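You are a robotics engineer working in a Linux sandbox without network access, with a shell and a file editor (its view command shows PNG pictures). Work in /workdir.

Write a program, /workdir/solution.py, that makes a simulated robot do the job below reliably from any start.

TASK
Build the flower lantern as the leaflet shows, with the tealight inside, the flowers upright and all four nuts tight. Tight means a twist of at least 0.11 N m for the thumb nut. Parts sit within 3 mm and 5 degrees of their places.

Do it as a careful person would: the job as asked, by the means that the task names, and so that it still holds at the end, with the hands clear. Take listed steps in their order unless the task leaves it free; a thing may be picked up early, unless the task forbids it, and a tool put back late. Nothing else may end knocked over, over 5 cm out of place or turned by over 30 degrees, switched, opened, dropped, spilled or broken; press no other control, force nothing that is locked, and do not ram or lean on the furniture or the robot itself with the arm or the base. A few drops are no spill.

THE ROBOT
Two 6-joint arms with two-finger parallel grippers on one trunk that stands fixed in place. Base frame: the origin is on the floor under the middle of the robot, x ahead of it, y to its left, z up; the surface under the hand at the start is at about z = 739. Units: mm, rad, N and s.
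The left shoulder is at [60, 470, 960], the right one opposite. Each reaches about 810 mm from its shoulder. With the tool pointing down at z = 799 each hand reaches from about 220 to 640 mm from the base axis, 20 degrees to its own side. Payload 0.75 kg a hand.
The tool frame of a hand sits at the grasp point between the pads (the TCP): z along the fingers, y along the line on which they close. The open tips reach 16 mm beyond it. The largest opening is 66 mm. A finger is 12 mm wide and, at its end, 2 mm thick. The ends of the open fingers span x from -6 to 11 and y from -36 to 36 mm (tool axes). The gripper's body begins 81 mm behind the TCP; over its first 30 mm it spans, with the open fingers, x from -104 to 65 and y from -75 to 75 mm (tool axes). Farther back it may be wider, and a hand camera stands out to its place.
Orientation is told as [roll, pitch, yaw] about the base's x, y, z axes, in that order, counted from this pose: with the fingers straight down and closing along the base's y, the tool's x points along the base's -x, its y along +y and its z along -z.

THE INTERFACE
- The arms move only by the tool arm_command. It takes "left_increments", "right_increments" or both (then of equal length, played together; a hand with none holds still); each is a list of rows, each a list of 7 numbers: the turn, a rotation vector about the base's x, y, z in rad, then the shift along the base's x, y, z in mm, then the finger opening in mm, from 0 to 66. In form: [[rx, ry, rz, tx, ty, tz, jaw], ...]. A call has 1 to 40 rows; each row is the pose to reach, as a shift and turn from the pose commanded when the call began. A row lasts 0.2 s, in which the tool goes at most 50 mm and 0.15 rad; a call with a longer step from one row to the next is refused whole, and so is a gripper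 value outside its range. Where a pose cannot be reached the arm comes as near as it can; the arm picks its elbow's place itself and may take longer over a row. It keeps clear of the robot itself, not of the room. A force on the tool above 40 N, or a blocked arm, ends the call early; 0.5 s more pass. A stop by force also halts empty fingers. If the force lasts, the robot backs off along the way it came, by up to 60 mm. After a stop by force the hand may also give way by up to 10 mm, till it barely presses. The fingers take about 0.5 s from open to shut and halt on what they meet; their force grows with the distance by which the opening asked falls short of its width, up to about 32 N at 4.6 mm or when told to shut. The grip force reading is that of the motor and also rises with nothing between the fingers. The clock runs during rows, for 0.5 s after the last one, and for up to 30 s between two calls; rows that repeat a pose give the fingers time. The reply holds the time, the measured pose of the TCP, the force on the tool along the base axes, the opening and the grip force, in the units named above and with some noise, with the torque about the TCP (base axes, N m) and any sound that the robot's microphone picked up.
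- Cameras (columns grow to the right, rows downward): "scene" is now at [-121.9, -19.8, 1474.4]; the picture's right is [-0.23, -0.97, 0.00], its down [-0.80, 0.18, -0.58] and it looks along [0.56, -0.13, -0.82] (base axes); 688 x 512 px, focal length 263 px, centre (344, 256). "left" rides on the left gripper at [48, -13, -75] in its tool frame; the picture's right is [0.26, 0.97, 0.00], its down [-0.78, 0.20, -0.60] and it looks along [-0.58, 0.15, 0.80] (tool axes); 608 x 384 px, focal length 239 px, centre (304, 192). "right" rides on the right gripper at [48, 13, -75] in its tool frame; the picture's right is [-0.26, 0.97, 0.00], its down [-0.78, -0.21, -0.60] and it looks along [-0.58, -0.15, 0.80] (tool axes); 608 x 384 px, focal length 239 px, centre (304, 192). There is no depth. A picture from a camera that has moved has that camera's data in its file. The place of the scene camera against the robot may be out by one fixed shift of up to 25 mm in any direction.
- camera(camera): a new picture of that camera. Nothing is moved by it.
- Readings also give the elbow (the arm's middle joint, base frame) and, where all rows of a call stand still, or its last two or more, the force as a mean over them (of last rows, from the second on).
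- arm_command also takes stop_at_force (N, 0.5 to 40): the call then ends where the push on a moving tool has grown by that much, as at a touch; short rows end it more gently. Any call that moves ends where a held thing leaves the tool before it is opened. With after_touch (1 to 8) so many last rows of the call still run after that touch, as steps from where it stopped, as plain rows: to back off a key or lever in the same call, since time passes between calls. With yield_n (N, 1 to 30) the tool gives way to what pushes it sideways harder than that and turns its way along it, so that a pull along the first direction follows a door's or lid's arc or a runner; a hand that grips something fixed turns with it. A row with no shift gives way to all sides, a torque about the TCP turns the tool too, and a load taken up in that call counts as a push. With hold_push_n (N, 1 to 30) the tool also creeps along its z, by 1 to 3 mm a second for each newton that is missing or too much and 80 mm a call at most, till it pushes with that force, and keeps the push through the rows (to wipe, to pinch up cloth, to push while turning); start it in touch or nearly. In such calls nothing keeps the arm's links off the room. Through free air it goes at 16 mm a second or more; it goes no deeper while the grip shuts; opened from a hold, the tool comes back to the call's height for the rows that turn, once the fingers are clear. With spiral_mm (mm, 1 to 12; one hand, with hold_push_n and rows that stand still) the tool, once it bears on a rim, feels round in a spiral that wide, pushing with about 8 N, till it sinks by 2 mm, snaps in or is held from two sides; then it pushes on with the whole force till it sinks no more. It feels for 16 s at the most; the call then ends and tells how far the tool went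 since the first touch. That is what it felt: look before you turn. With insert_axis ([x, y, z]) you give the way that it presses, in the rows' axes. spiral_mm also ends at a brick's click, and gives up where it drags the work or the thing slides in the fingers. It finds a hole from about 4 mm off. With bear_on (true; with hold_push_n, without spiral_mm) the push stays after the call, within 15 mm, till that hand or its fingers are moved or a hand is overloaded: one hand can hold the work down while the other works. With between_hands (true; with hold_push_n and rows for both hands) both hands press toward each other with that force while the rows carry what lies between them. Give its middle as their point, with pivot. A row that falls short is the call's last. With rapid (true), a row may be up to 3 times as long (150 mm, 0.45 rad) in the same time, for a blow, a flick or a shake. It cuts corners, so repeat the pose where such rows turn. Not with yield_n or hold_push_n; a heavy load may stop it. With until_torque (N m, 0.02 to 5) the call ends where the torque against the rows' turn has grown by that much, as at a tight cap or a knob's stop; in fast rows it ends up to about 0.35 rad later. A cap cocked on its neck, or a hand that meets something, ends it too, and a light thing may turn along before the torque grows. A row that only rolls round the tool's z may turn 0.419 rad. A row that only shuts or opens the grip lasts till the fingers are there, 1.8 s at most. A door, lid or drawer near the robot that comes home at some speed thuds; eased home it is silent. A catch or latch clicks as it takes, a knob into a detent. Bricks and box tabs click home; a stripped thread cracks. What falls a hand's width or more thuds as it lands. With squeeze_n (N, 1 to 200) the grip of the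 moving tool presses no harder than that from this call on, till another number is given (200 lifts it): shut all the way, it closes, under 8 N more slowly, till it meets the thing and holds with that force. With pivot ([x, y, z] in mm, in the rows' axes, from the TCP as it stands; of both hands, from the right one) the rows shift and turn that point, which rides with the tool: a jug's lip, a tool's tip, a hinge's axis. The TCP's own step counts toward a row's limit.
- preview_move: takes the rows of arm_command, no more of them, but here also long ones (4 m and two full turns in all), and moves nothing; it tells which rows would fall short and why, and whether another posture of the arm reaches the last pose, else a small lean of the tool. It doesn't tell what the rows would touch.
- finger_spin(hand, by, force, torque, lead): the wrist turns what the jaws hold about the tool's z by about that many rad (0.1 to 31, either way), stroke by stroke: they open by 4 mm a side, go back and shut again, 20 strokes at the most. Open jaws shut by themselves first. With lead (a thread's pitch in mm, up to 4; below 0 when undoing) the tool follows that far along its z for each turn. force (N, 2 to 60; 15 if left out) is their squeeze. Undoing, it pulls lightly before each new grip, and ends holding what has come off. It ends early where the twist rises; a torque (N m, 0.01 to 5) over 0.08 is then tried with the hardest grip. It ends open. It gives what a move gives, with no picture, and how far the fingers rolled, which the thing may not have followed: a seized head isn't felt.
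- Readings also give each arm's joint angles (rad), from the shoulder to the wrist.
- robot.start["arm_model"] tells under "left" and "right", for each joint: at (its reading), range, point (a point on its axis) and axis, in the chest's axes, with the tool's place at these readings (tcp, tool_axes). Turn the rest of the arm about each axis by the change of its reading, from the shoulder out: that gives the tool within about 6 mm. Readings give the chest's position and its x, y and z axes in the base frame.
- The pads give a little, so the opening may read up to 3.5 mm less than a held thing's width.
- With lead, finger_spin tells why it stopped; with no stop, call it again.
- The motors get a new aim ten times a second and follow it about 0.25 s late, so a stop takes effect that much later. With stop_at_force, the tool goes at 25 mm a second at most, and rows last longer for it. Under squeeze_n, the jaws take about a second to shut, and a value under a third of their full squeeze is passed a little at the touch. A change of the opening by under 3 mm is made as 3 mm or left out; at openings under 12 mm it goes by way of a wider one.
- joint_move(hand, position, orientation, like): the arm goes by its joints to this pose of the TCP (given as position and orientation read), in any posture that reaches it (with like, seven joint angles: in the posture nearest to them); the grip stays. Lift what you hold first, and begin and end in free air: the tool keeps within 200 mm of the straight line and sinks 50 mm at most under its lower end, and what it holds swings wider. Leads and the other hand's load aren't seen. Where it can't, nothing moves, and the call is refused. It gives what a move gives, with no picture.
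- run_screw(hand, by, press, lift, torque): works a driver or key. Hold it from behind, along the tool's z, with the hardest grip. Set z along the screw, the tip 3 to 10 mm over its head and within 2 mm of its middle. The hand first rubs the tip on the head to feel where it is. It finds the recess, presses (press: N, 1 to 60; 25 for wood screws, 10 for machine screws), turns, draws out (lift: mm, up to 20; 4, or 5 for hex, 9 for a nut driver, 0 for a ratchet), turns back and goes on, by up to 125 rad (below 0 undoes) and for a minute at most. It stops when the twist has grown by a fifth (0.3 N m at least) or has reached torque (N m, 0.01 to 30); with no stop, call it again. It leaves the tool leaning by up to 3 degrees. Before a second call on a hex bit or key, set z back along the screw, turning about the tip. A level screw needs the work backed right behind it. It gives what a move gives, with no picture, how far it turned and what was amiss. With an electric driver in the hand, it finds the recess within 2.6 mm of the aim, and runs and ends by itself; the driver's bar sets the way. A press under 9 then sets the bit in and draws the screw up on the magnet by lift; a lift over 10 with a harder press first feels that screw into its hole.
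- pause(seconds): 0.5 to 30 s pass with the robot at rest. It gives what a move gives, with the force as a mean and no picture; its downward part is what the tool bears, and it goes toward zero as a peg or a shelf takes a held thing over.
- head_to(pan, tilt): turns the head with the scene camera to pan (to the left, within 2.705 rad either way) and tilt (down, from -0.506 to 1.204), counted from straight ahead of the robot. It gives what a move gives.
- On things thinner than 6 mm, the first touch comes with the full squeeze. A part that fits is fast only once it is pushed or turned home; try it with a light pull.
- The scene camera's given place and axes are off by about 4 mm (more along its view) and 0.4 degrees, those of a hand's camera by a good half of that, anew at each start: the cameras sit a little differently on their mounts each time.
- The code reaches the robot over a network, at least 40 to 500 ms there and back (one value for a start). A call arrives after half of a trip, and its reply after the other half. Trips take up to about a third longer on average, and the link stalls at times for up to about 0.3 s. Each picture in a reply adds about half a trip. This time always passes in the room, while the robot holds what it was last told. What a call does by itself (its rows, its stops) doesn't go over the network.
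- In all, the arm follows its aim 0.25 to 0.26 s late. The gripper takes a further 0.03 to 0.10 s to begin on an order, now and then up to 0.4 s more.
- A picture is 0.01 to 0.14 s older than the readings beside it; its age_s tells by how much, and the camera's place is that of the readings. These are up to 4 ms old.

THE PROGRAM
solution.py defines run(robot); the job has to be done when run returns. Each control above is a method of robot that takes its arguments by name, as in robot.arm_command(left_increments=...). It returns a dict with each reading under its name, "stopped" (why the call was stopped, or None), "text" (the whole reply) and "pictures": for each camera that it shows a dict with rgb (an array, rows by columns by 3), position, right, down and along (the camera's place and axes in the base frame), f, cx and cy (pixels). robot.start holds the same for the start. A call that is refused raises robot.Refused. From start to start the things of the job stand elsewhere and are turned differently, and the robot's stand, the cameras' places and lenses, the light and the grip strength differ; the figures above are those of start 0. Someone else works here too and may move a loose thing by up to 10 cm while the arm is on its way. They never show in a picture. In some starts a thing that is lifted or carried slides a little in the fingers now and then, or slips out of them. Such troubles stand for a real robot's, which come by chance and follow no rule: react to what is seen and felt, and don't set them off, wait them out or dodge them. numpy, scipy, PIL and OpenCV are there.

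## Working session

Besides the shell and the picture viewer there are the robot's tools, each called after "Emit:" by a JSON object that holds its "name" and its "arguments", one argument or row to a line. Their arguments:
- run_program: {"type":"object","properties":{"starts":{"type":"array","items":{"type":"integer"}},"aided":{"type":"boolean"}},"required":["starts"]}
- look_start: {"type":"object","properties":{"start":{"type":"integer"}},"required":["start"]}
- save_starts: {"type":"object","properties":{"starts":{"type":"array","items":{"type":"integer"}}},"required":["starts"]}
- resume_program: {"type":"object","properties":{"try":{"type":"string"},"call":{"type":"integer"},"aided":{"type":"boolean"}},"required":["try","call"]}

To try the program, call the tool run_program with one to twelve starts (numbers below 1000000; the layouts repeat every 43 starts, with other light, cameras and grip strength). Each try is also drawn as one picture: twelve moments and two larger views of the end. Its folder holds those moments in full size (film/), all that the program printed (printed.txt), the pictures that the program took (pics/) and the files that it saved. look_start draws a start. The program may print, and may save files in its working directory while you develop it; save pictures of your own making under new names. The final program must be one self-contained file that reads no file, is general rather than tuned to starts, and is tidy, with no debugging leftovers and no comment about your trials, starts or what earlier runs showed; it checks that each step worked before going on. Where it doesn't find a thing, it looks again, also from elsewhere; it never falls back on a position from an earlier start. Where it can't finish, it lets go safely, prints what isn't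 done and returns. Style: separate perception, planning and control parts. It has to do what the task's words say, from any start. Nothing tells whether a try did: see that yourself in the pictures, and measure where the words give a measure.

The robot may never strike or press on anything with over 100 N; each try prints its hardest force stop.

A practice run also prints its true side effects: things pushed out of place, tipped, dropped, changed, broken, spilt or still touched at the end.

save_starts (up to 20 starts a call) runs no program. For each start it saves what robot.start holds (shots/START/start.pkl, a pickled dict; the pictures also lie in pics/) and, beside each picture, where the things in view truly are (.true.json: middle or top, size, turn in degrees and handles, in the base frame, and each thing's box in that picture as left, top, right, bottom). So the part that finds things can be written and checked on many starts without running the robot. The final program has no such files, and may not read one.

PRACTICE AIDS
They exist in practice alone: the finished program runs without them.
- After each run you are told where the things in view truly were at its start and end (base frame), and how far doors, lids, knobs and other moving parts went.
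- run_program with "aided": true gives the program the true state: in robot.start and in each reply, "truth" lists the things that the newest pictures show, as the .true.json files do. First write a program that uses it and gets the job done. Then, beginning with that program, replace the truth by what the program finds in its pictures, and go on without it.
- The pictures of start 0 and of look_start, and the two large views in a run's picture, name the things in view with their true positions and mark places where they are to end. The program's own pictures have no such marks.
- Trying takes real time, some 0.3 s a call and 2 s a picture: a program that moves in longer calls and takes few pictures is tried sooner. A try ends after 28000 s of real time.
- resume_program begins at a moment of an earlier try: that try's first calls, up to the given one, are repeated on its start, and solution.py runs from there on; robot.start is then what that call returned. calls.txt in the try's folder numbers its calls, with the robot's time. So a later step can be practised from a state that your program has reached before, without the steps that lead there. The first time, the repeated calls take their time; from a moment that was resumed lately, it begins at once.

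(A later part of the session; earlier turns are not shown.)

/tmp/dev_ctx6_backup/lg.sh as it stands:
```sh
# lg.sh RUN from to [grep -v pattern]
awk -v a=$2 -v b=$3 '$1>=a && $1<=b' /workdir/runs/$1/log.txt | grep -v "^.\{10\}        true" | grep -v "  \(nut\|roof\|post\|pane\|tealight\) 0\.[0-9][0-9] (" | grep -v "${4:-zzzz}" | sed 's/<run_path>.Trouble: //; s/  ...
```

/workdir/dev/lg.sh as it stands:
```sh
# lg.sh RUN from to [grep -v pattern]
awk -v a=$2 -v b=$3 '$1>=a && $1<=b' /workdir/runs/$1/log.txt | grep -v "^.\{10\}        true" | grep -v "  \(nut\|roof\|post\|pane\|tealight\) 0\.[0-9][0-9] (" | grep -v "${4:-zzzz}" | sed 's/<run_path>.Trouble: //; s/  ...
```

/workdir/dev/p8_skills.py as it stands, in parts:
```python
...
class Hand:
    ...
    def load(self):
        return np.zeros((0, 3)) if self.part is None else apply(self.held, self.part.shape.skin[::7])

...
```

Emit:
{"name": "run_program", "arguments": {
  "starts": [43,44,47,49,52,55,58,66,78,59],
  "aided": true
}}

```text
start 43: the program ran to its end; ended at 135 s after 83 calls; force stops 0; side effects: none; picture: runs/031_start43/film.png
truly, at the start (base frame, mm): lantern base middle [366.0, -72.0, 810.0], turned -86.0 degrees; battery tealight middle [210.0, -55.0, 763.0], turned 157.0 degrees; lantern roof middle [274.0, 129.0, 771.0], turned -47.0 degrees; grooved post middle [475.0, 155.0, 796.0], turned -90.0 degrees; flower pane middle [445.0, -240.0, 793.0], turned 0.0 degrees; grooved post middle [475.0, 83.0, 796.0], turned -90.0 degrees; flower pane middle [445.0, -296.0, 793.0], turned 0.0 degrees; grooved post middle [400.0, 155.0, 796.0], turned -90.0 degrees; flower pane middle [445.0, -352.0, 793.0], turned 0.0 degrees; grooved post middle [400.0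, 83.0, 796.0], turned -90.0 degrees; flower pane middle [445.0, -408.0, 793.0], turned 0.0 degrees; thumb nut middle [362.0, -312.0, 756.0], turned -13.0 degrees; thumb nut middle [512.0, -44.0, 757.0], turned 56.0 degrees; thumb nut middle [337.0, -397.0, 756.0], turned 170.0 degrees; thumb nut middle [272.0, -432.0, 756.0], turned -141.0 degrees; lantern making board middle [375.0, -120.0, 752.0], turned -90.0 degrees
truly, at the end (base frame, mm): lantern base middle [366.0, -72.0, 810.0], turned -86.0 degrees; battery tealight middle [210.0, -55.0, 763.0], turned 157.0 degrees; lantern roof middle [274.0, 129.0, 771.0], turned -47.0 degrees; grooved post middle [475.0, 155.0, 796.0], turned -90.0 degrees; flower pane middle [445.0, -240.0, 793.0], turned 0.0 degrees; grooved post middle [475.0, 83.0, 796.0], turned -90.0 degrees; flower pane middle [445.0, -296.0, 793.0], turned 0.0 degrees; grooved post middle [400.0, 155.0, 796.0], turned -90.0 degrees; flower pane middle [445.0, -352.0, 793.0], turned 0.0 degrees; grooved post middle [400.0, 83.0, 796.0], turned -90.0 degrees; flower pane middle [445.0, -408.0, 793.0], turned 0.0 degrees; thumb nut middle [512.0, -44.0, 757.0], turned 56.0 degrees; thumb nut middle [272.0, -432.0, 756.0], turned -141.0 degrees; lantern making board middle [375.0, -120.0, 752.0], turned -90.0 degrees; grey silicone mat middle [478.0, -102.0, 741.0], turned 180.0 degrees
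Trouble: the grip missed the tealight.
Trouble: row 1 steps farther than a row can; nothing moved.
Trouble: row 1 steps farther than a row can; nothing moved.
Trouble: row 1 steps farther than a row can; nothing moved.
Trouble: row 1 steps farther than a row can; nothing moved.
Not done: 1 x tealight not built in, 4 x post not built in, 4 x pane not built in, 1 x roof not built in, 4 x nut not built in.
calls 83 sim 135 real 226 cpu 25

start 44: the program ran to its end; ended at 1767 s after 1079 calls; force stops 2, the hardest at 40 N; side effects: none; picture: runs/031_start44/film.png
truly, at the start (base frame, mm): lantern base middle [424.0, 1.0, 809.0], turned -133.0 degrees; battery tealight middle [635.0, 153.0, 766.0], turned -50.0 degrees; lantern roof middle [401.0, 273.0, 771.0], turned 151.0 degrees; grooved post middle [575.0, 255.0, 796.0], turned -90.0 degrees; flower pane middle [545.0, -140.0, 793.0], turned 0.0 degrees; grooved post middle [575.0, 183.0, 796.0], turned -90.0 degrees; flower pane middle [545.0, -196.0, 793.0], turned 0.0 degrees; grooved post middle [500.0, 255.0, 796.0], turned -90.0 degrees; flower pane middle [545.0, -252.0, 793.0], turned 0.0 degrees; grooved post middle [500.0, 183.0, 796.0], turned -90.0 degrees; flower pane middle [545.0, -308.0, 793.0], turned 0.0 degrees; thumb nut middle [353.0, 161.0, 756.0], turned -117.0 degrees; thumb nut middle [541.0, 123.0, 756.0], turned -85.0 degrees; thumb nut middle [440.0, -226.0, 756.0], turned 60.0 degrees; thumb nut middle [467.0, -296.0, 756.0], turned -21.0 degrees; lantern making board middle [475.0, -20.0, 752.0], turned -90.0 degrees
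truly, at the end (base frame, mm): lantern base middle [396.0, -111.0, 809.0], turned -164.0 degrees; battery tealight middle [396.0, -110.0, 788.0], turned -77.0 degrees; lantern roof middle [402.0, 272.0, 771.0], turned 151.0 degrees; grooved post middle [347.0, -83.0, 810.0], turned -163.0 degrees; flower pane middle [386.0, -72.0, 812.0], turned 15.0 degrees; grooved post middle [445.0, -138.0, 810.0], turned -164.0 degrees; flower pane middle [358.0, -123.0, 812.0], turned 106.0 degrees; grooved post middle [424.0, -61.0, 810.0], turned -164.0 degrees; flower pane middle [435.0, -100.0, 812.0], turned 106.0 degrees; grooved post middle [369.0, -161.0, 810.0], turned -164.0 degrees; flower pane middle [517.0, -184.0, 764.0], turned -90.0 degrees; thumb nut middle [354.0, 160.0, 756.0], turned -117.0 degrees; thumb nut middle [541.0, 122.0, 756.0], turned -85.0 degrees; thumb nut middle [338.0, -322.0, 756.0], turned 96.0 degrees; thumb nut middle [467.0, -297.0, 756.0], turned -21.0 degrees; large blue mat middle [405.0, -510.0, 740.0], turned 174.0 degrees
Trouble: the post doesn't sit in its place.
Trouble: the right arm was stopped: stopped in row 6 (right hand): the force on the tool passed its limit at 40 N (the readings are from after the stop); the commanded pose is now the measured one.
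Trouble: the right arm was stopped: stopped in row 20 (right hand): the force on the tool passed its limit at 40 N (the readings are from after the stop); the commanded pose is now the measured one.
Trouble: the lantern is not where it was.
Trouble: no pane was found.
Trouble: no pane was found.
Trouble: no pane was found.
stopped
calls 1079 sim 1767 real 3556 cpu 156

start 47: the program ran to its end; ended at 1380 s after 935 calls; force stops 0; side effects: none; picture: runs/031_start47/film.png
truly, at the start (base frame, mm): lantern base middle [565.0, -43.0, 810.0], turned -90.0 degrees; battery tealight middle [428.0, -152.0, 768.0], turned 170.0 degrees; lantern roof middle [404.0, 41.0, 771.0], turned 169.0 degrees; grooved post middle [625.0, 255.0, 796.0], turned -90.0 degrees; flower pane middle [595.0, -140.0, 793.0], turned 0.0 degrees; grooved post middle [625.0, 183.0, 796.0], turned -90.0 degrees; flower pane middle [595.0, -196.0, 793.0], turned 0.0 degrees; grooved post middle [550.0, 255.0, 796.0], turned -90.0 degrees; flower pane middle [595.0, -252.0, 793.0], turned 0.0 degrees; grooved post middle [550.0, 183.0, 796.0], turned -90.0 degrees; flower pane middle [595.0, -308.0, 793.0], turned 0.0 degrees; thumb nut middle [385.0, -257.0, 756.0], turned 7.0 degrees; thumb nut middle [521.0, -183.0, 756.0], turned 65.0 degrees; thumb nut middle [460.0, -289.0, 756.0], turned -116.0 degrees; thumb nut middle [396.0, -321.0, 756.0], turned 150.0 degrees; lantern making board middle [525.0, -20.0, 752.0], turned -90.0 degrees
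truly, at the end (base frame, mm): lantern base middle [424.0, -152.0, 809.0], turned -156.0 degrees; lantern roof middle [423.0, -152.0, 877.0], turned 114.0 degrees; grooved post middle [444.0, -99.0, 810.0], turned -156.0 degrees; grooved post middle [371.0, -131.0, 809.0], turned -156.0 degrees; flower pane middle [407.0, -115.0, 812.0], turned 23.0 degrees; flower pane middle [387.0, -168.0, 812.0], turned 114.0 degrees; grooved post middle [403.0, -204.0, 810.0], turned -155.0 degrees; thumb nut middle [371.0, -131.0, 867.0], turned 175.0 degrees; thumb nut middle [444.0, -99.0, 868.0], turned -108.0 degrees; thumb nut middle [476.0, -172.0, 868.0], turned 68.0 degrees; thumb nut middle [403.0, -205.0, 868.0], turned -35.0 degrees; large blue mat middle [455.0, -510.0, 740.0], turned 174.0 degrees; grey parts tray middle [210.0, -670.0, 645.0], turned 180.0 degrees
The lantern is built.
calls 935 sim 1380 real 4939 cpu 80

start 49: the program ran to its end; ended at 1596 s after 1168 calls; force stops 4, the hardest at 45 N; side effects: none; picture: runs/031_start49/film.png
truly, at the start (base frame, mm): lantern base middle [525.0, 80.0, 810.0], turned -90.0 degrees; battery tealight middle [445.0, 413.0, 764.0], turned 38.0 degrees; lantern roof middle [374.0, 100.0, 771.0], turned -61.0 degrees; grooved post middle [575.0, 355.0, 796.0], turned -90.0 degrees; flower pane middle [545.0, -40.0, 793.0], turned 0.0 degrees; grooved post middle [575.0, 283.0, 796.0], turned -90.0 degrees; flower pane middle [545.0, -96.0, 793.0], turned 0.0 degrees; grooved post middle [500.0, 355.0, 796.0], turned -90.0 degrees; flower pane middle [545.0, -152.0, 793.0], turned 0.0 degrees; grooved post middle [500.0, 283.0, 796.0], turned -90.0 degrees; flower pane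 middle [545.0, -208.0, 793.0], turned 0.0 degrees; thumb nut middle [452.0, -32.0, 756.0], turned 90.0 degrees; thumb nut middle [419.0, -101.0, 756.0], turned 175.0 degrees; thumb nut middle [394.0, -206.0, 756.0], turned -110.0 degrees; thumb nut middle [460.0, -226.0, 756.0], turned -159.0 degrees; bag of wadding middle [474.0, -649.0, 775.0]
truly, at the end (base frame, mm): lantern base middle [388.0, -104.0, 809.0], turned -68.0 degrees; lantern roof middle [388.0, -105.0, 877.0], turned 22.0 degrees; grooved post middle [441.0, -126.0, 810.0], turned -157.0 degrees; flower pane middle [403.0, -141.0, 812.0], turned 22.0 degrees; grooved post middle [366.0, -157.0, 810.0], turned -157.0 degrees; flower pane middle [373.0, -68.0, 812.0], turned 22.0 degrees; grooved post middle [410.0, -52.0, 810.0], turned -157.0 degrees; flower pane middle [351.0, -120.0, 812.0], turned 112.0 degrees; grooved post middle [336.0, -83.0, 809.0], turned -158.0 degrees; thumb nut middle [440.0, -126.0, 868.0], turned -13.0 degrees; thumb nut middle [409.0, -52.0, 868.0], turned -1.0 degrees; thumb nut middle [366.0, -157.0, 868.0], turned 28.0 degrees; thumb nut middle [336.0, -83.0, 867.0], turned 102.0 degrees; large blue mat middle [412.0, -407.0, 740.0], turned 174.0 degrees; bag of wadding middle [474.0, -649.0, 775.0]; grey parts tray middle [160.0, -570.0, 645.0], turned 180.0 degrees
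Trouble: the right arm was stopped: stopped in row 1 (right hand): the force on the tool passed its limit at 42 N (the readings are from after the stop); the commanded pose is now the measured one.
Trouble: the right arm was stopped: stopped in row 1 (right hand): the force on the tool passed its limit at 41 N (the readings are from after the stop); the commanded pose is now the measured one.
Trouble: the right arm was stopped: stopped in row 1 (right hand): the force on the tool passed its limit at 41 N (the readings are from after the stop); the commanded pose is now the measured one.
Trouble: the right arm was stopped: stopped in row 3 (right hand): the force on the tool passed its limit at 45 N (the readings are from after the stop); the commanded pose is now the measured one.
The lantern is built.
calls 1168 sim 1596 real 4328 cpu 109

start 52: the program ran to its end; ended at 1179 s after 879 calls; force stops 0; side effects: none; picture: runs/031_start52/film.png
truly, at the start (base frame, mm): lantern base middle [525.0, -20.0, 810.0], turned -90.0 degrees; battery tealight middle [605.0, 105.0, 769.0], turned 139.0 degrees; lantern roof middle [391.0, 191.0, 771.0], turned 33.0 degrees; grooved post middle [575.0, 255.0, 796.0], turned -90.0 degrees; flower pane middle [545.0, -140.0, 793.0], turned 0.0 degrees; grooved post middle [575.0, 183.0, 796.0], turned -90.0 degrees; flower pane middle [545.0, -196.0, 793.0], turned 0.0 degrees; grooved post middle [500.0, 255.0, 796.0], turned -90.0 degrees; flower pane middle [545.0, -252.0, 793.0], turned 0.0 degrees; grooved post middle [500.0, 183.0, 796.0], turned -90.0 degrees; flower pane middle [545.0, -308.0, 793.0], turned 0.0 degrees; thumb nut middle [315.0, -81.0, 745.0], turned 81.0 degrees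; thumb nut middle [330.0, -31.0, 756.0], turned -60.0 degrees; thumb nut middle [400.0, -313.0, 756.0], turned -123.0 degrees; thumb nut middle [466.0, -279.0, 756.0], turned 46.0 degrees; lantern making board middle [475.0, -20.0, 752.0], turned -90.0 degrees
truly, at the end (base frame, mm): lantern base middle [386.0, -97.0, 809.0], turned -69.0 degrees; lantern roof middle [386.0, -97.0, 877.0], turned 21.0 degrees; grooved post middle [363.0, -149.0, 810.0], turned -159.0 degrees; flower pane middle [400.0, -134.0, 812.0], turned 21.0 degrees; grooved post middle [438.0, -120.0, 810.0], turned -159.0 degrees; flower pane middle [372.0, -61.0, 812.0], turned 21.0 degrees; grooved post middle [409.0, -46.0, 810.0], turned -159.0 degrees; flower pane middle [349.0, -112.0, 812.0], turned 111.0 degrees; grooved post middle [334.0, -75.0, 809.0], turned -159.0 degrees; thumb nut middle [334.0, -75.0, 867.0], turned -119.0 degrees; thumb nut middle [409.0, -46.0, 868.0], turned 41.0 degrees; thumb nut middle [364.0, -149.0, 868.0], turned 103.0 degrees; thumb nut middle [438.0, -120.0, 868.0], turned -161.0 degrees; large blue mat middle [405.0, -510.0, 740.0], turned 174.0 degrees; bag of wadding middle [474.0, -749.0, 775.0]; grey parts tray middle [160.0, -670.0, 645.0], turned 180.0 degrees
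Trouble: the roof is not where it was.
The lantern is built.
calls 879 sim 1179 real 3812 cpu 87

start 55: the program ran to its end; ended at 1456 s after 1059 calls; force stops 0; side effects: none; picture: runs/031_start55/film.png
truly, at the start (base frame, mm): lantern base middle [451.0, 27.0, 810.0], turned -168.0 degrees; battery tealight middle [464.0, -83.0, 769.0], turned 122.0 degrees; lantern roof middle [356.0, 266.0, 771.0], turned -158.0 degrees; grooved post middle [575.0, 305.0, 796.0], turned -90.0 degrees; flower pane middle [545.0, -90.0, 793.0], turned 0.0 degrees; grooved post middle [575.0, 233.0, 796.0], turned -90.0 degrees; flower pane middle [545.0, -146.0, 793.0], turned 0.0 degrees; grooved post middle [500.0, 305.0, 796.0], turned -90.0 degrees; flower pane middle [545.0, -202.0, 793.0], turned 0.0 degrees; grooved post middle [500.0, 233.0, 796.0], turned -90.0 degrees; flower pane middle [545.0, -258.0, 793.0], turned 0.0 degrees; thumb nut middle [313.0, -301.0, 748.0], turned -63.0 degrees; thumb nut middle [548.0, -36.0, 756.0], turned 161.0 degrees; thumb nut middle [461.0, -177.0, 756.0], turned 104.0 degrees; thumb nut middle [390.0, -169.0, 756.0], turned 24.0 degrees; lantern making board middle [475.0, 30.0, 752.0], turned -90.0 degrees
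truly, at the end (base frame, mm): lantern base middle [400.0, -94.0, 809.0], turned 179.0 degrees; lantern roof middle [400.0, -94.0, 877.0], turned 89.0 degrees; grooved post middle [439.0, -135.0, 810.0], turned 180.0 degrees; flower pane middle [399.0, -135.0, 812.0], turned -1.0 degrees; grooved post middle [360.0, -134.0, 810.0], turned 179.0 degrees; flower pane middle [360.0, -94.0, 812.0], turned 89.0 degrees; grooved post middle [361.0, -54.0, 810.0], turned 180.0 degrees; thumb nut middle [440.0, -135.0, 868.0], turned 117.0 degrees; thumb nut middle [548.0, -37.0, 756.0], turned 161.0 degrees; thumb nut middle [441.0, -55.0, 868.0], turned -127.0 degrees; thumb nut middle [361.0, -54.0, 868.0], turned -141.0 degrees; large blue mat middle [405.0, -460.0, 740.0], turned 174.0 degrees; bag of wadding middle [474.0, -699.0, 775.0]; grey parts tray middle [160.0, -620.0, 645.0], turned 180.0 degrees; foam sheet pack middle [155.0, -730.0, 688.0], turned 180.0 degrees
Trouble: the nut is not where it was.
Trouble: the nut is not where it was.
Trouble: the nut is not where it was.
Trouble: the nut is not where it was.
Not done: 1 x nut not built in.
calls 1059 sim 1456 real 4455 cpu 112

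start 58: the program ran to its end; ended at 1227 s after 925 calls; force stops 0; side effects: none; picture: runs/031_start58/film.png
truly, at the start (base frame, mm): lantern base middle [425.0, -70.0, 810.0], turned -90.0 degrees; battery tealight middle [506.0, 79.0, 769.0], turned -147.0 degrees; lantern roof middle [273.0, -29.0, 771.0], turned -131.0 degrees; grooved post middle [475.0, 205.0, 796.0], turned -90.0 degrees; flower pane middle [445.0, -190.0, 793.0], turned 0.0 degrees; grooved post middle [475.0, 133.0, 796.0], turned -90.0 degrees; flower pane middle [445.0, -246.0, 793.0], turned 0.0 degrees; grooved post middle [400.0, 205.0, 796.0], turned -90.0 degrees; flower pane middle [445.0, -302.0, 793.0], turned 0.0 degrees; grooved post middle [400.0, 133.0, 796.0], turned -90.0 degrees; flower pane middle [445.0, -358.0, 793.0], turned 0.0 degrees; thumb nut middle [420.0, -409.0, 748.0], turned -155.0 degrees; thumb nut middle [239.0, -244.0, 756.0], turned 103.0 degrees; thumb nut middle [252.0, -346.0, 756.0], turned -75.0 degrees; lantern making board middle [375.0, -70.0, 752.0], turned -90.0 degrees; grey silicone mat middle [478.0, -53.0, 741.0], turned 180.0 degrees
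truly, at the end (base frame, mm): lantern base middle [320.0, -20.0, 809.0], turned -110.0 degrees; lantern roof middle [319.0, -20.0, 877.0], turned -110.0 degrees; flower pane middle [283.0, -6.0, 812.0], turned 69.0 degrees; grooved post middle [269.0, -44.0, 810.0], turned 160.0 degrees; grooved post middle [296.0, 31.0, 810.0], turned 160.0 degrees; thumb nut middle [268.0, -44.0, 868.0], turned -77.0 degrees; thumb nut middle [343.0, -71.0, 868.0], turned -137.0 degrees; thumb nut middle [371.0, 4.0, 868.0], turned 124.0 degrees; thumb nut middle [296.0, 31.0, 868.0], turned 57.0 degrees; large blue mat middle [305.0, -560.0, 740.0], turned 174.0 degrees; large blue mat middle [580.0, -463.0, 740.0], turned 177.0 degrees; bag of wadding middle [374.0, -799.0, 775.0]
Trouble: the tealight can't be built in as it is held.
Trouble: the post doesn't sit in its place.
The lantern is built.
calls 925 sim 1227 real 3785 cpu 90

start 66: the program ran to its end; ended at 689 s after 525 calls; force stops 0; side effects: none; picture: runs/031_start66/film.png
truly, at the start (base frame, mm): lantern base middle [425.0, -20.0, 810.0], turned -90.0 degrees; battery tealight middle [540.0, -110.0, 765.0], turned -177.0 degrees; lantern roof middle [305.0, 281.0, 771.0], turned 19.0 degrees; grooved post middle [475.0, 255.0, 796.0], turned -90.0 degrees; flower pane middle [445.0, -140.0, 793.0], turned 0.0 degrees; grooved post middle [475.0, 183.0, 796.0], turned -90.0 degrees; flower pane middle [445.0, -196.0, 793.0], turned 0.0 degrees; grooved post middle [400.0, 255.0, 796.0], turned -90.0 degrees; flower pane middle [445.0, -252.0, 793.0], turned 0.0 degrees; grooved post middle [400.0, 183.0, 796.0], turned -90.0 degrees; flower pane middle [445.0, -308.0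, 793.0], turned 0.0 degrees; thumb nut middle [380.0, -118.0, 756.0], turned 48.0 degrees; thumb nut middle [538.0, -252.0, 751.0], turned -89.0 degrees; thumb nut middle [538.0, -297.0, 751.0], turned -84.0 degrees; lantern making board middle [375.0, -20.0, 752.0], turned -90.0 degrees; grey silicone mat middle [478.0, -3.0, 741.0], turned 180.0 degrees
truly, at the end (base frame, mm): lantern base middle [315.0, 7.0, 809.0], turned -68.0 degrees; lantern roof middle [315.0, 6.0, 877.0], turned 22.0 degrees; grooved post middle [293.0, -46.0, 810.0], turned -157.0 degrees; flower pane middle [277.0, -8.0, 812.0], turned 111.0 degrees; grooved post middle [337.0, 58.0, 810.0], turned -158.0 degrees; grooved post middle [263.0, 29.0, 810.0], turned -157.0 degrees; thumb nut middle [216.0, -113.0, 750.0], turned 84.0 degrees; thumb nut middle [367.0, -16.0, 868.0], turned -121.0 degrees; thumb nut middle [538.0, -252.0, 751.0], turned -89.0 degrees; thumb nut middle [538.0, -297.0, 751.0], turned -84.0 degrees; lantern making board middle [375.0, -20.0, 752.0], turned -90.0 degrees; grey silicone mat middle [478.0, -3.0, 741.0], turned 180.0 degrees; large blue mat middle [305.0, -510.0, 740.0], turned 174.0 degrees
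Trouble: the nut is not where it was.
Trouble: row 1 steps farther than a row can; nothing moved.
Trouble: row 1 steps farther than a row can; nothing moved.
Trouble: row 1 steps farther than a row can; nothing moved.
Trouble: row 1 steps farther than a row can; nothing moved.
Not done: 3 x nut not built in.
calls 525 sim 689 real 2292 cpu 59

start 78: the program ran to its end; ended at 1677 s after 1125 calls; force stops 0; side effects: ln nut0 is still touched; picture: runs/031_start78/film.png
truly, at the start (base frame, mm): lantern base middle [478.0, 129.0, 810.0], turned -106.0 degrees; battery tealight middle [585.0, -48.0, 766.0], turned 75.0 degrees; lantern roof middle [304.0, 78.0, 771.0], turned -172.0 degrees; grooved post middle [525.0, 305.0, 796.0], turned -90.0 degrees; flower pane middle [495.0, -90.0, 793.0], turned 0.0 degrees; grooved post middle [525.0, 233.0, 796.0], turned -90.0 degrees; flower pane middle [495.0, -146.0, 793.0], turned 0.0 degrees; grooved post middle [450.0, 305.0, 796.0], turned -90.0 degrees; flower pane middle [495.0, -202.0, 793.0], turned 0.0 degrees; grooved post middle [450.0, 233.0, 796.0], turned -90.0 degrees; flower pane middle [495.0, -258.0, 793.0], turned 0.0 degrees; thumb nut middle [455.0, -60.0, 756.0], turned -18.0 degrees; thumb nut middle [399.0, -124.0, 756.0], turned -111.0 degrees; thumb nut middle [379.0, -203.0, 756.0], turned 149.0 degrees; thumb nut middle [325.0, -217.0, 756.0], turned 9.0 degrees; lantern making board middle [425.0, 30.0, 752.0], turned -90.0 degrees
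truly, at the end (base frame, mm): lantern base middle [335.0, -16.0, 809.0], turned -140.0 degrees; lantern roof middle [335.0, -16.0, 877.0], turned 131.0 degrees; grooved post middle [331.0, -73.0, 810.0], turned 131.0 degrees; flower pane middle [309.0, 14.0, 812.0], turned 40.0 degrees; flower pane middle [305.0, -42.0, 812.0], turned -49.0 degrees; grooved post middle [278.0, -12.0, 809.0], turned 130.0 degrees; grooved post middle [339.0, 40.0, 810.0], turned 130.0 degrees; thumb nut middle [263.0, -439.0, 987.0], turned -112.0 degrees; thumb nut middle [278.0, -12.0, 867.0], turned 120.0 degrees; thumb nut middle [339.0, 40.0, 868.0], turned 29.0 degrees; thumb nut middle [330.0, -73.0, 868.0], turned 130.0 degrees; large blue mat middle [355.0, -460.0, 740.0], turned 174.0 degrees; bag of wadding middle [424.0, -699.0, 775.0]; grey parts tray middle [110.0, -620.0, 645.0], turned 180.0 degrees
Trouble: the nut is not where it was.
Trouble: the pane doesn't sit in its place.
Trouble: the right arm was stopped: stopped in row 24 (right hand): the held thing left the tool; the commanded pose is now the measured one.
Trouble: the nut can't be built in as it is held.
stopped
calls 1125 sim 1677 real 5205 cpu 126

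start 59: the program ran to its end; ended at 1756 s after 1205 calls; force stops 0; side effects: ln nut0 is still touched; picture: runs/031_start59/film.png
truly, at the start (base frame, mm): lantern base middle [357.0, -24.0, 809.0], turned -75.0 degrees; battery tealight middle [322.0, 282.0, 768.0], turned 83.0 degrees; lantern roof middle [350.0, 180.0, 771.0], turned -90.0 degrees; grooved post middle [525.0, 305.0, 796.0], turned -90.0 degrees; flower pane middle [495.0, -90.0, 793.0], turned 0.0 degrees; grooved post middle [525.0, 233.0, 796.0], turned -90.0 degrees; flower pane middle [495.0, -146.0, 793.0], turned 0.0 degrees; grooved post middle [450.0, 305.0, 796.0], turned -90.0 degrees; flower pane middle [495.0, -202.0, 793.0], turned 0.0 degrees; grooved post middle [450.0, 233.0, 796.0], turned -90.0 degrees; flower pane middle [495.0, -258.0, 793.0], turned 0.0 degrees; thumb nut middle [331.0, 80.0, 756.0], turned 38.0 degrees; thumb nut middle [280.0, 76.0, 756.0], turned 56.0 degrees; thumb nut middle [303.0, -284.0, 756.0], turned 61.0 degrees; thumb nut middle [344.0, -204.0, 756.0], turned 38.0 degrees; lantern making board middle [425.0, 30.0, 752.0], turned -90.0 degrees
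truly, at the end (base frame, mm): lantern base middle [374.0, 1.0, 809.0], turned -103.0 degrees; lantern roof middle [376.0, 1.0, 880.0], turned -103.0 degrees; flower pane middle [336.0, 9.0, 812.0], turned 75.0 degrees; grooved post middle [344.0, 48.0, 815.0], turned -180.0 degrees; grooved post middle [326.0, -29.0, 810.0], turned 167.0 degrees; thumb nut middle [252.0, 441.0, 987.0], turned 159.0 degrees; thumb nut middle [422.0, 31.0, 869.0], turned 60.0 degrees; thumb nut middle [344.0, -23.0, 873.0], turned 5.0 degrees; thumb nut middle [405.0, -47.0, 869.0], turned -37.0 degrees; large blue mat middle [355.0, -460.0, 740.0], turned 174.0 degrees; bag of wadding middle [424.0, -699.0, 775.0]; grey parts tray middle [110.0, -620.0, 645.0], turned 180.0 degrees
Trouble: the tealight is not where it was.
Trouble: the post doesn't sit in its place.
Trouble: the nut isn't seen on its rod.
Trouble: the nut isn't seen on its rod.
Trouble: the nut can't be built in as it is held.
Trouble: no place was found for the nut.
stopped
calls 1205 sim 1756 real 4076 cpu 166
```

```bash
cd /workdir
W=140 bash dev/lg.sh 031_start43 60 90; echo; W=140 bash dev/lg.sh 031_start66 505 530 | cut -c1-140; python3 - <<'E'
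import pickle,numpy as np
np.set_printoptions(precision=3,suppress=True,linewidth=200)
for run in ('031_start43','031_start66'):
    C=pickle.load(open('/workdir/runs/%s/calls.pkl'%run,'rb'))
    for n,name,k,r in C[-5:]:
        s='left' if 'left_increments' in k else 'right'
        print(n,s,len(k[s+'_increments']),np.array(k[s+'_increments'][-1]),np.array(r[s+'_joint angles']),r[s+'_position'],[l for l in r['text'].split('\n') if not l.startswith(('t:','left','right','chest','head'))])
E
```

```text
 62 89 lantern (443.0 9.6 749.2 yaw -3.0 tilt 0.0) [-7 9.6 -0.8 -0.1 -0.5 -51.5] 0.27 6227
 62 89 lantern (364.7 -70.8 748.7 yaw 4.7 tilt 0.1) [-85.3 -70.8 -1.3 1.1 -1.8 81.3] 0.82 7055
 62 89 sites 5.0 [(365, -71), (365, -71), (365, -71), (365, -71), (365, -71)]
 62 89 BUILD tealight (215.0 -54.9 745.2 yaw 0.1 tilt 21.5) seat 0 right 5
 64 118 locate tealight (215.5 -54.6 744.8 yaw 0.1 tilt 22.6) [0.5 0.2 -0.4 -5 -19.8 -1.7] 0.90 278
 70 126 at grip [4.3 3.9 -69.2 9.6 -0.3 -1 ]
 71 127 width 0.0
 71 127 TROUBLE the grip missed the tealight ['work', 'step', 'step', 'take', 'grasp']
 74 129 TROUBLE Refused: row 1 steps farther than a row can; nothing moved ['work', 'look_round', 'look_round', 'withdraw', 'relax', 'play',
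 77 131 TROUBLE Refused: row 1 steps farther than a row can; nothing moved ['work', 'look_round', 'look_round', 'withdraw', 'relax', 'play',
 80 133 TROUBLE Refused: row 1 steps farther than a row can; nothing moved ['work', 'look_round', 'look_round', 'withdraw', 'relax', 'play',

 505 671 more q6 2.90 0.14 [3.3 3.9 7.5]
 506 672 more q6 2.92 0.18 [0.8 0.6 3 ]
 507 673 more q6 2.95 0.18 [1.1 1.7 3 ]
 507 673 turned 37.977993787497084 0.17615017314307832 [1.1 1.7 3 ] True
 511 676 lantern (307.9 4.2 748.7 yaw 21.7 tilt 0.2) [-0.1 -0.9 -0.3 -0.7 2.6 -25.5] 0.84 1606
 511 676 sites 7.2 [(308, 4)]
 511 676 BUILD nut (213.5 -114.5 744.9 yaw 0.2 tilt 49.0) seat 1 right 0
 513 682 locate nut (213.8 -115.2 745.0 yaw 0.2 tilt 47.7) [0.3 -0.7 0.1 0.5 23.3 -0 ] 0.06 123
 513 682 TROUBLE the nut is not where it was ['work', 'step', 'step', 'take', 'grasp', 'locate']
 516 684 TROUBLE Refused: row 1 steps farther than a row can; nothing moved ['work', 'look_round', 'look_round', 'withdraw', 'relax', 'play'
 519 685 TROUBLE Refused: row 1 steps farther than a row can; nothing moved ['work', 'look_round', 'look_round', 'withdraw', 'relax', 'play'
 522 687 TROUBLE Refused: row 1 steps farther than a row can; nothing moved ['work', 'look_round', 'look_round', 'withdraw', 'relax', 'play'
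76 left 1 [-0.    -0.    -0.    -0.     0.     0.001 66.   ] [ 0.152 -0.522  0.     2.255 -0.003  1.401  0.152] [257.4, 440.6, 1001.5] []
78 left 1 [ 0.    -0.001 -0.001 -0.072  0.107  0.338 66.   ] [ 0.152 -0.522  0.     2.255 -0.003  1.401  0.152] [257.5, 440.5, 1001.7] []
79 left 1 [-0.    -0.    -0.    -0.     0.     0.001 66.   ] [ 0.152 -0.522  0.     2.255 -0.003  1.401  0.152] [257.6, 440.5, 1001.8] []
81 left 1 [ 0.    -0.    -0.     0.062  0.004  0.321 66.   ] [ 0.152 -0.522  0.     2.253 -0.003  1.401  0.152] [257.7, 440.4, 1001.9] []
82 left 1 [-0.    -0.    -0.    -0.     0.     0.001 66.   ] [ 0.154 -0.522  0.     2.253 -0.003  1.401  0.152] [257.4, 440.5, 1002.0] []
518 left 1 [ 0.     0.    -0.    -0.001  0.    -0.001 41.   ] [ 0.131 -0.51   0.     2.241  0.026  1.381  0.099] [265.2, 438.0, 1003.5] []
520 left 1 [-0.    -0.002 -0.    -0.086 -0.001  0.449 41.   ] [ 0.131 -0.51   0.     2.241  0.026  1.381  0.099] [265.3, 437.9, 1003.6] []
521 left 1 [ 0.     0.    -0.    -0.001  0.    -0.001 41.   ] [ 0.133 -0.51   0.     2.241  0.026  1.381  0.101] [265.3, 437.6, 1003.7] []
523 left 1 [-0.    -0.001 -0.     0.006 -0.201  0.326 41.   ] [ 0.133 -0.51   0.     2.241  0.026  1.381  0.101] [265.3, 437.6, 1003.9] []
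524 left 1 [ 0.     0.    -0.    -0.001  0.    -0.001 41.   ] [ 0.133 -0.51   0.     2.241  0.026  1.381  0.101] [265.2, 437.6, 1003.9] []
```

```bash
cd /workdir; python3 - <<'E'
import pickle,numpy as np
np.set_printoptions(precision=2,suppress=True,linewidth=220)
for run,ns in (('031_start43',range(62,72)),('031_start66',range(511,514))):
    C=pickle.load(open('/workdir/runs/%s/calls.pkl'%run,'rb'))
    for n,name,k,r in C:
        if n not in ns: continue
        s='left' if 'left_increments' in k else 'right'
        print(n,s,len(k[s+'_increments']),np.array(k[s+'_increments'][-1]),np.array(r[s+'_joint angles']),r[s+'_position'],r[s+'_ft_force'],[l[:330] for l in r['text'].split('\n') if not l.startswith(('t:','left_','right_','chest','head'))])
E
grep -h "short\|near" runs/031*/calls.txt | head -3; tail -5 runs/031_start43/calls.txt
```

```text
62 right 16 [  -0.15   -0.07    2.   -139.6  -139.98  -19.03   66.  ] [ 0.14 -0.5   0.    2.24  0.    1.4   0.14] [260.8, -440.5, 1000.6] [5.0, 1.1, 1.5] ["right joints allow a turn about the tool's z of: [2.793, -3.142]"]
63 right 24 [  -0.38   -0.15    2.59  -64.64  381.57 -190.4    56.  ] [ 1.38  0.38  0.    1.8  -0.35  0.9  -1.03] [195.4, -58.7, 853.3] [0.0, 0.8, 2.0] ["right hand out of reach, approached as far as the arm can: row 23 (row 23: the arm would meet the robot's body; short by 31.0 mm and 0.0 rad)", "right joints allow a turn about the tool's z of: [0.0, -1.047]"]
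65 right 5 [ -0.01  -0.02  -0.01   8.33  -0.36 -24.49  56.  ] [ 1.37  0.41  0.    1.81 -0.38  0.88 -1.01] [200.1, -59.3, 842.1] [-0.4, 1.9, 2.3] ["right hand out of reach, approached as far as the arm can: row 4 (row 4: the arm would meet the robot's body; short by 9.0 mm and 0.0 rad)", "right joints allow a turn about the tool's z of: [0.0, -1.047]"]
66 right 9 [ -0.    -0.     0.     5.12  -0.56 -17.91  56.  ] [ 1.37  0.41  0.    1.81 -0.38  0.87 -1.01] [202.9, -60.6, 840.4] [-0.4, 1.8, 2.9] ["right hand out of reach, approached as far as the arm can: row 7 (row 7: the arm would meet the robot's body; short by 4.0 mm and 0.0 rad)", "right joints allow a turn about the tool's z of: [0.0, -1.047]"]
67 right 5 [ -0.     0.04   0.    -6.12 -14.47 -70.    56.  ] [ 1.37  0.41  0.    1.81 -0.39  0.87 -1.01] [202.9, -60.9, 839.2] [-0.5, 1.1, 2.9] ["right hand out of reach, approached as far as the arm can: row 1 (row 1: the arm would meet the robot's body; short by 14.0 mm and 0.0 rad)", "right joints allow a turn about the tool's z of: [0.0, -1.047]"]
68 right 5 [ -0.     0.06  -0.   -13.08 -24.82 -65.35  56.  ] [ 1.37  0.41  0.    1.81 -0.39  0.87 -1.01] [202.9, -61.1, 838.9] [0.3, 1.6, 3.0] ["right hand out of reach, approached as far as the arm can: row 1 (row 1: the arm would meet the robot's body; short by 14.0 mm and 0.017 rad)", "right joints allow a turn about the tool's z of: [0.0, -1.047]"]
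69 right 5 [ -0.01   0.09  -0.01 -20.18 -34.74 -59.19  56.  ] [ 1.37  0.41  0.    1.81 -0.39  0.87 -1.01] [202.9, -61.6, 838.6] [-0.6, 2.2, 3.0] ["right hand out of reach, approached as far as the arm can: row 1 (row 1: the arm would meet the robot's body; short by 15.0 mm and 0.017 rad)", "right joints allow a turn about the tool's z of: [0.0, -1.047]"]
70 right 5 [ -0.01   0.1   -0.03 -27.13 -43.12 -50.69  56.  ] [ 1.37  0.41  0.    1.81 -0.39  0.87 -1.01] [202.9, -61.8, 838.4] [-0.6, 1.1, 1.6] ["right hand out of reach, approached as far as the arm can: row 1 (row 1: the arm would meet the robot's body; short by 15.0 mm and 0.017 rad)", "right joints allow a turn about the tool's z of: [0.0, -1.047]"]
71 right 1 [0. 0. 0. 0. 0. 0. 0.] [ 1.37  0.41  0.    1.81 -0.39  0.87 -1.01] [202.8, -61.7, 838.1] [-0.1, 2.5, 2.7] ["right joints allow a turn about the tool's z of: [4.014, -1.92]"]
512 right 21 [  -0.89   -0.6     1.78 -205.84  -98.33 -175.55   34.  ] [ 1.69  0.39  0.    2.04 -0.95  1.1   2.33] [162.5, -107.2, 854.7] [-0.6, 1.5, 1.0] ["right hand out of reach, approached as far as the arm can: row 19 (row 19: the arm would meet the robot's body; short by 33.0 mm and 0.0 rad)", "right joints allow a turn about the tool's z of: [0.0, 0.0]"]
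75 130.8 s arm_command
76 131.8 s arm_command
77 132.8 s arm_command
78 133.8 s arm_command
79 134.7 s arm_command
```

```bash
cd /workdir; wc -l dev/p*.py; ls runs | tail -15
```

```text
   199 dev/p1_basics.py
   202 dev/p2_shapes.py
   183 dev/p3_calib.py
   158 dev/p4_fit.py
   107 dev/p5_world.py
   233 dev/p5z_find.py
   443 dev/p6_plan.py
   162 dev/p7_arm.py
   421 dev/p8_skills.py
   192 dev/p9_task.py
    67 dev/plansim.py
  2367 total
029_start40
029_start6
029_start9
030_start16
030_start4
031_start43
031_start44
031_start47
031_start49
031_start52
031_start55
031_start58
031_start59
031_start66
031_start78
```

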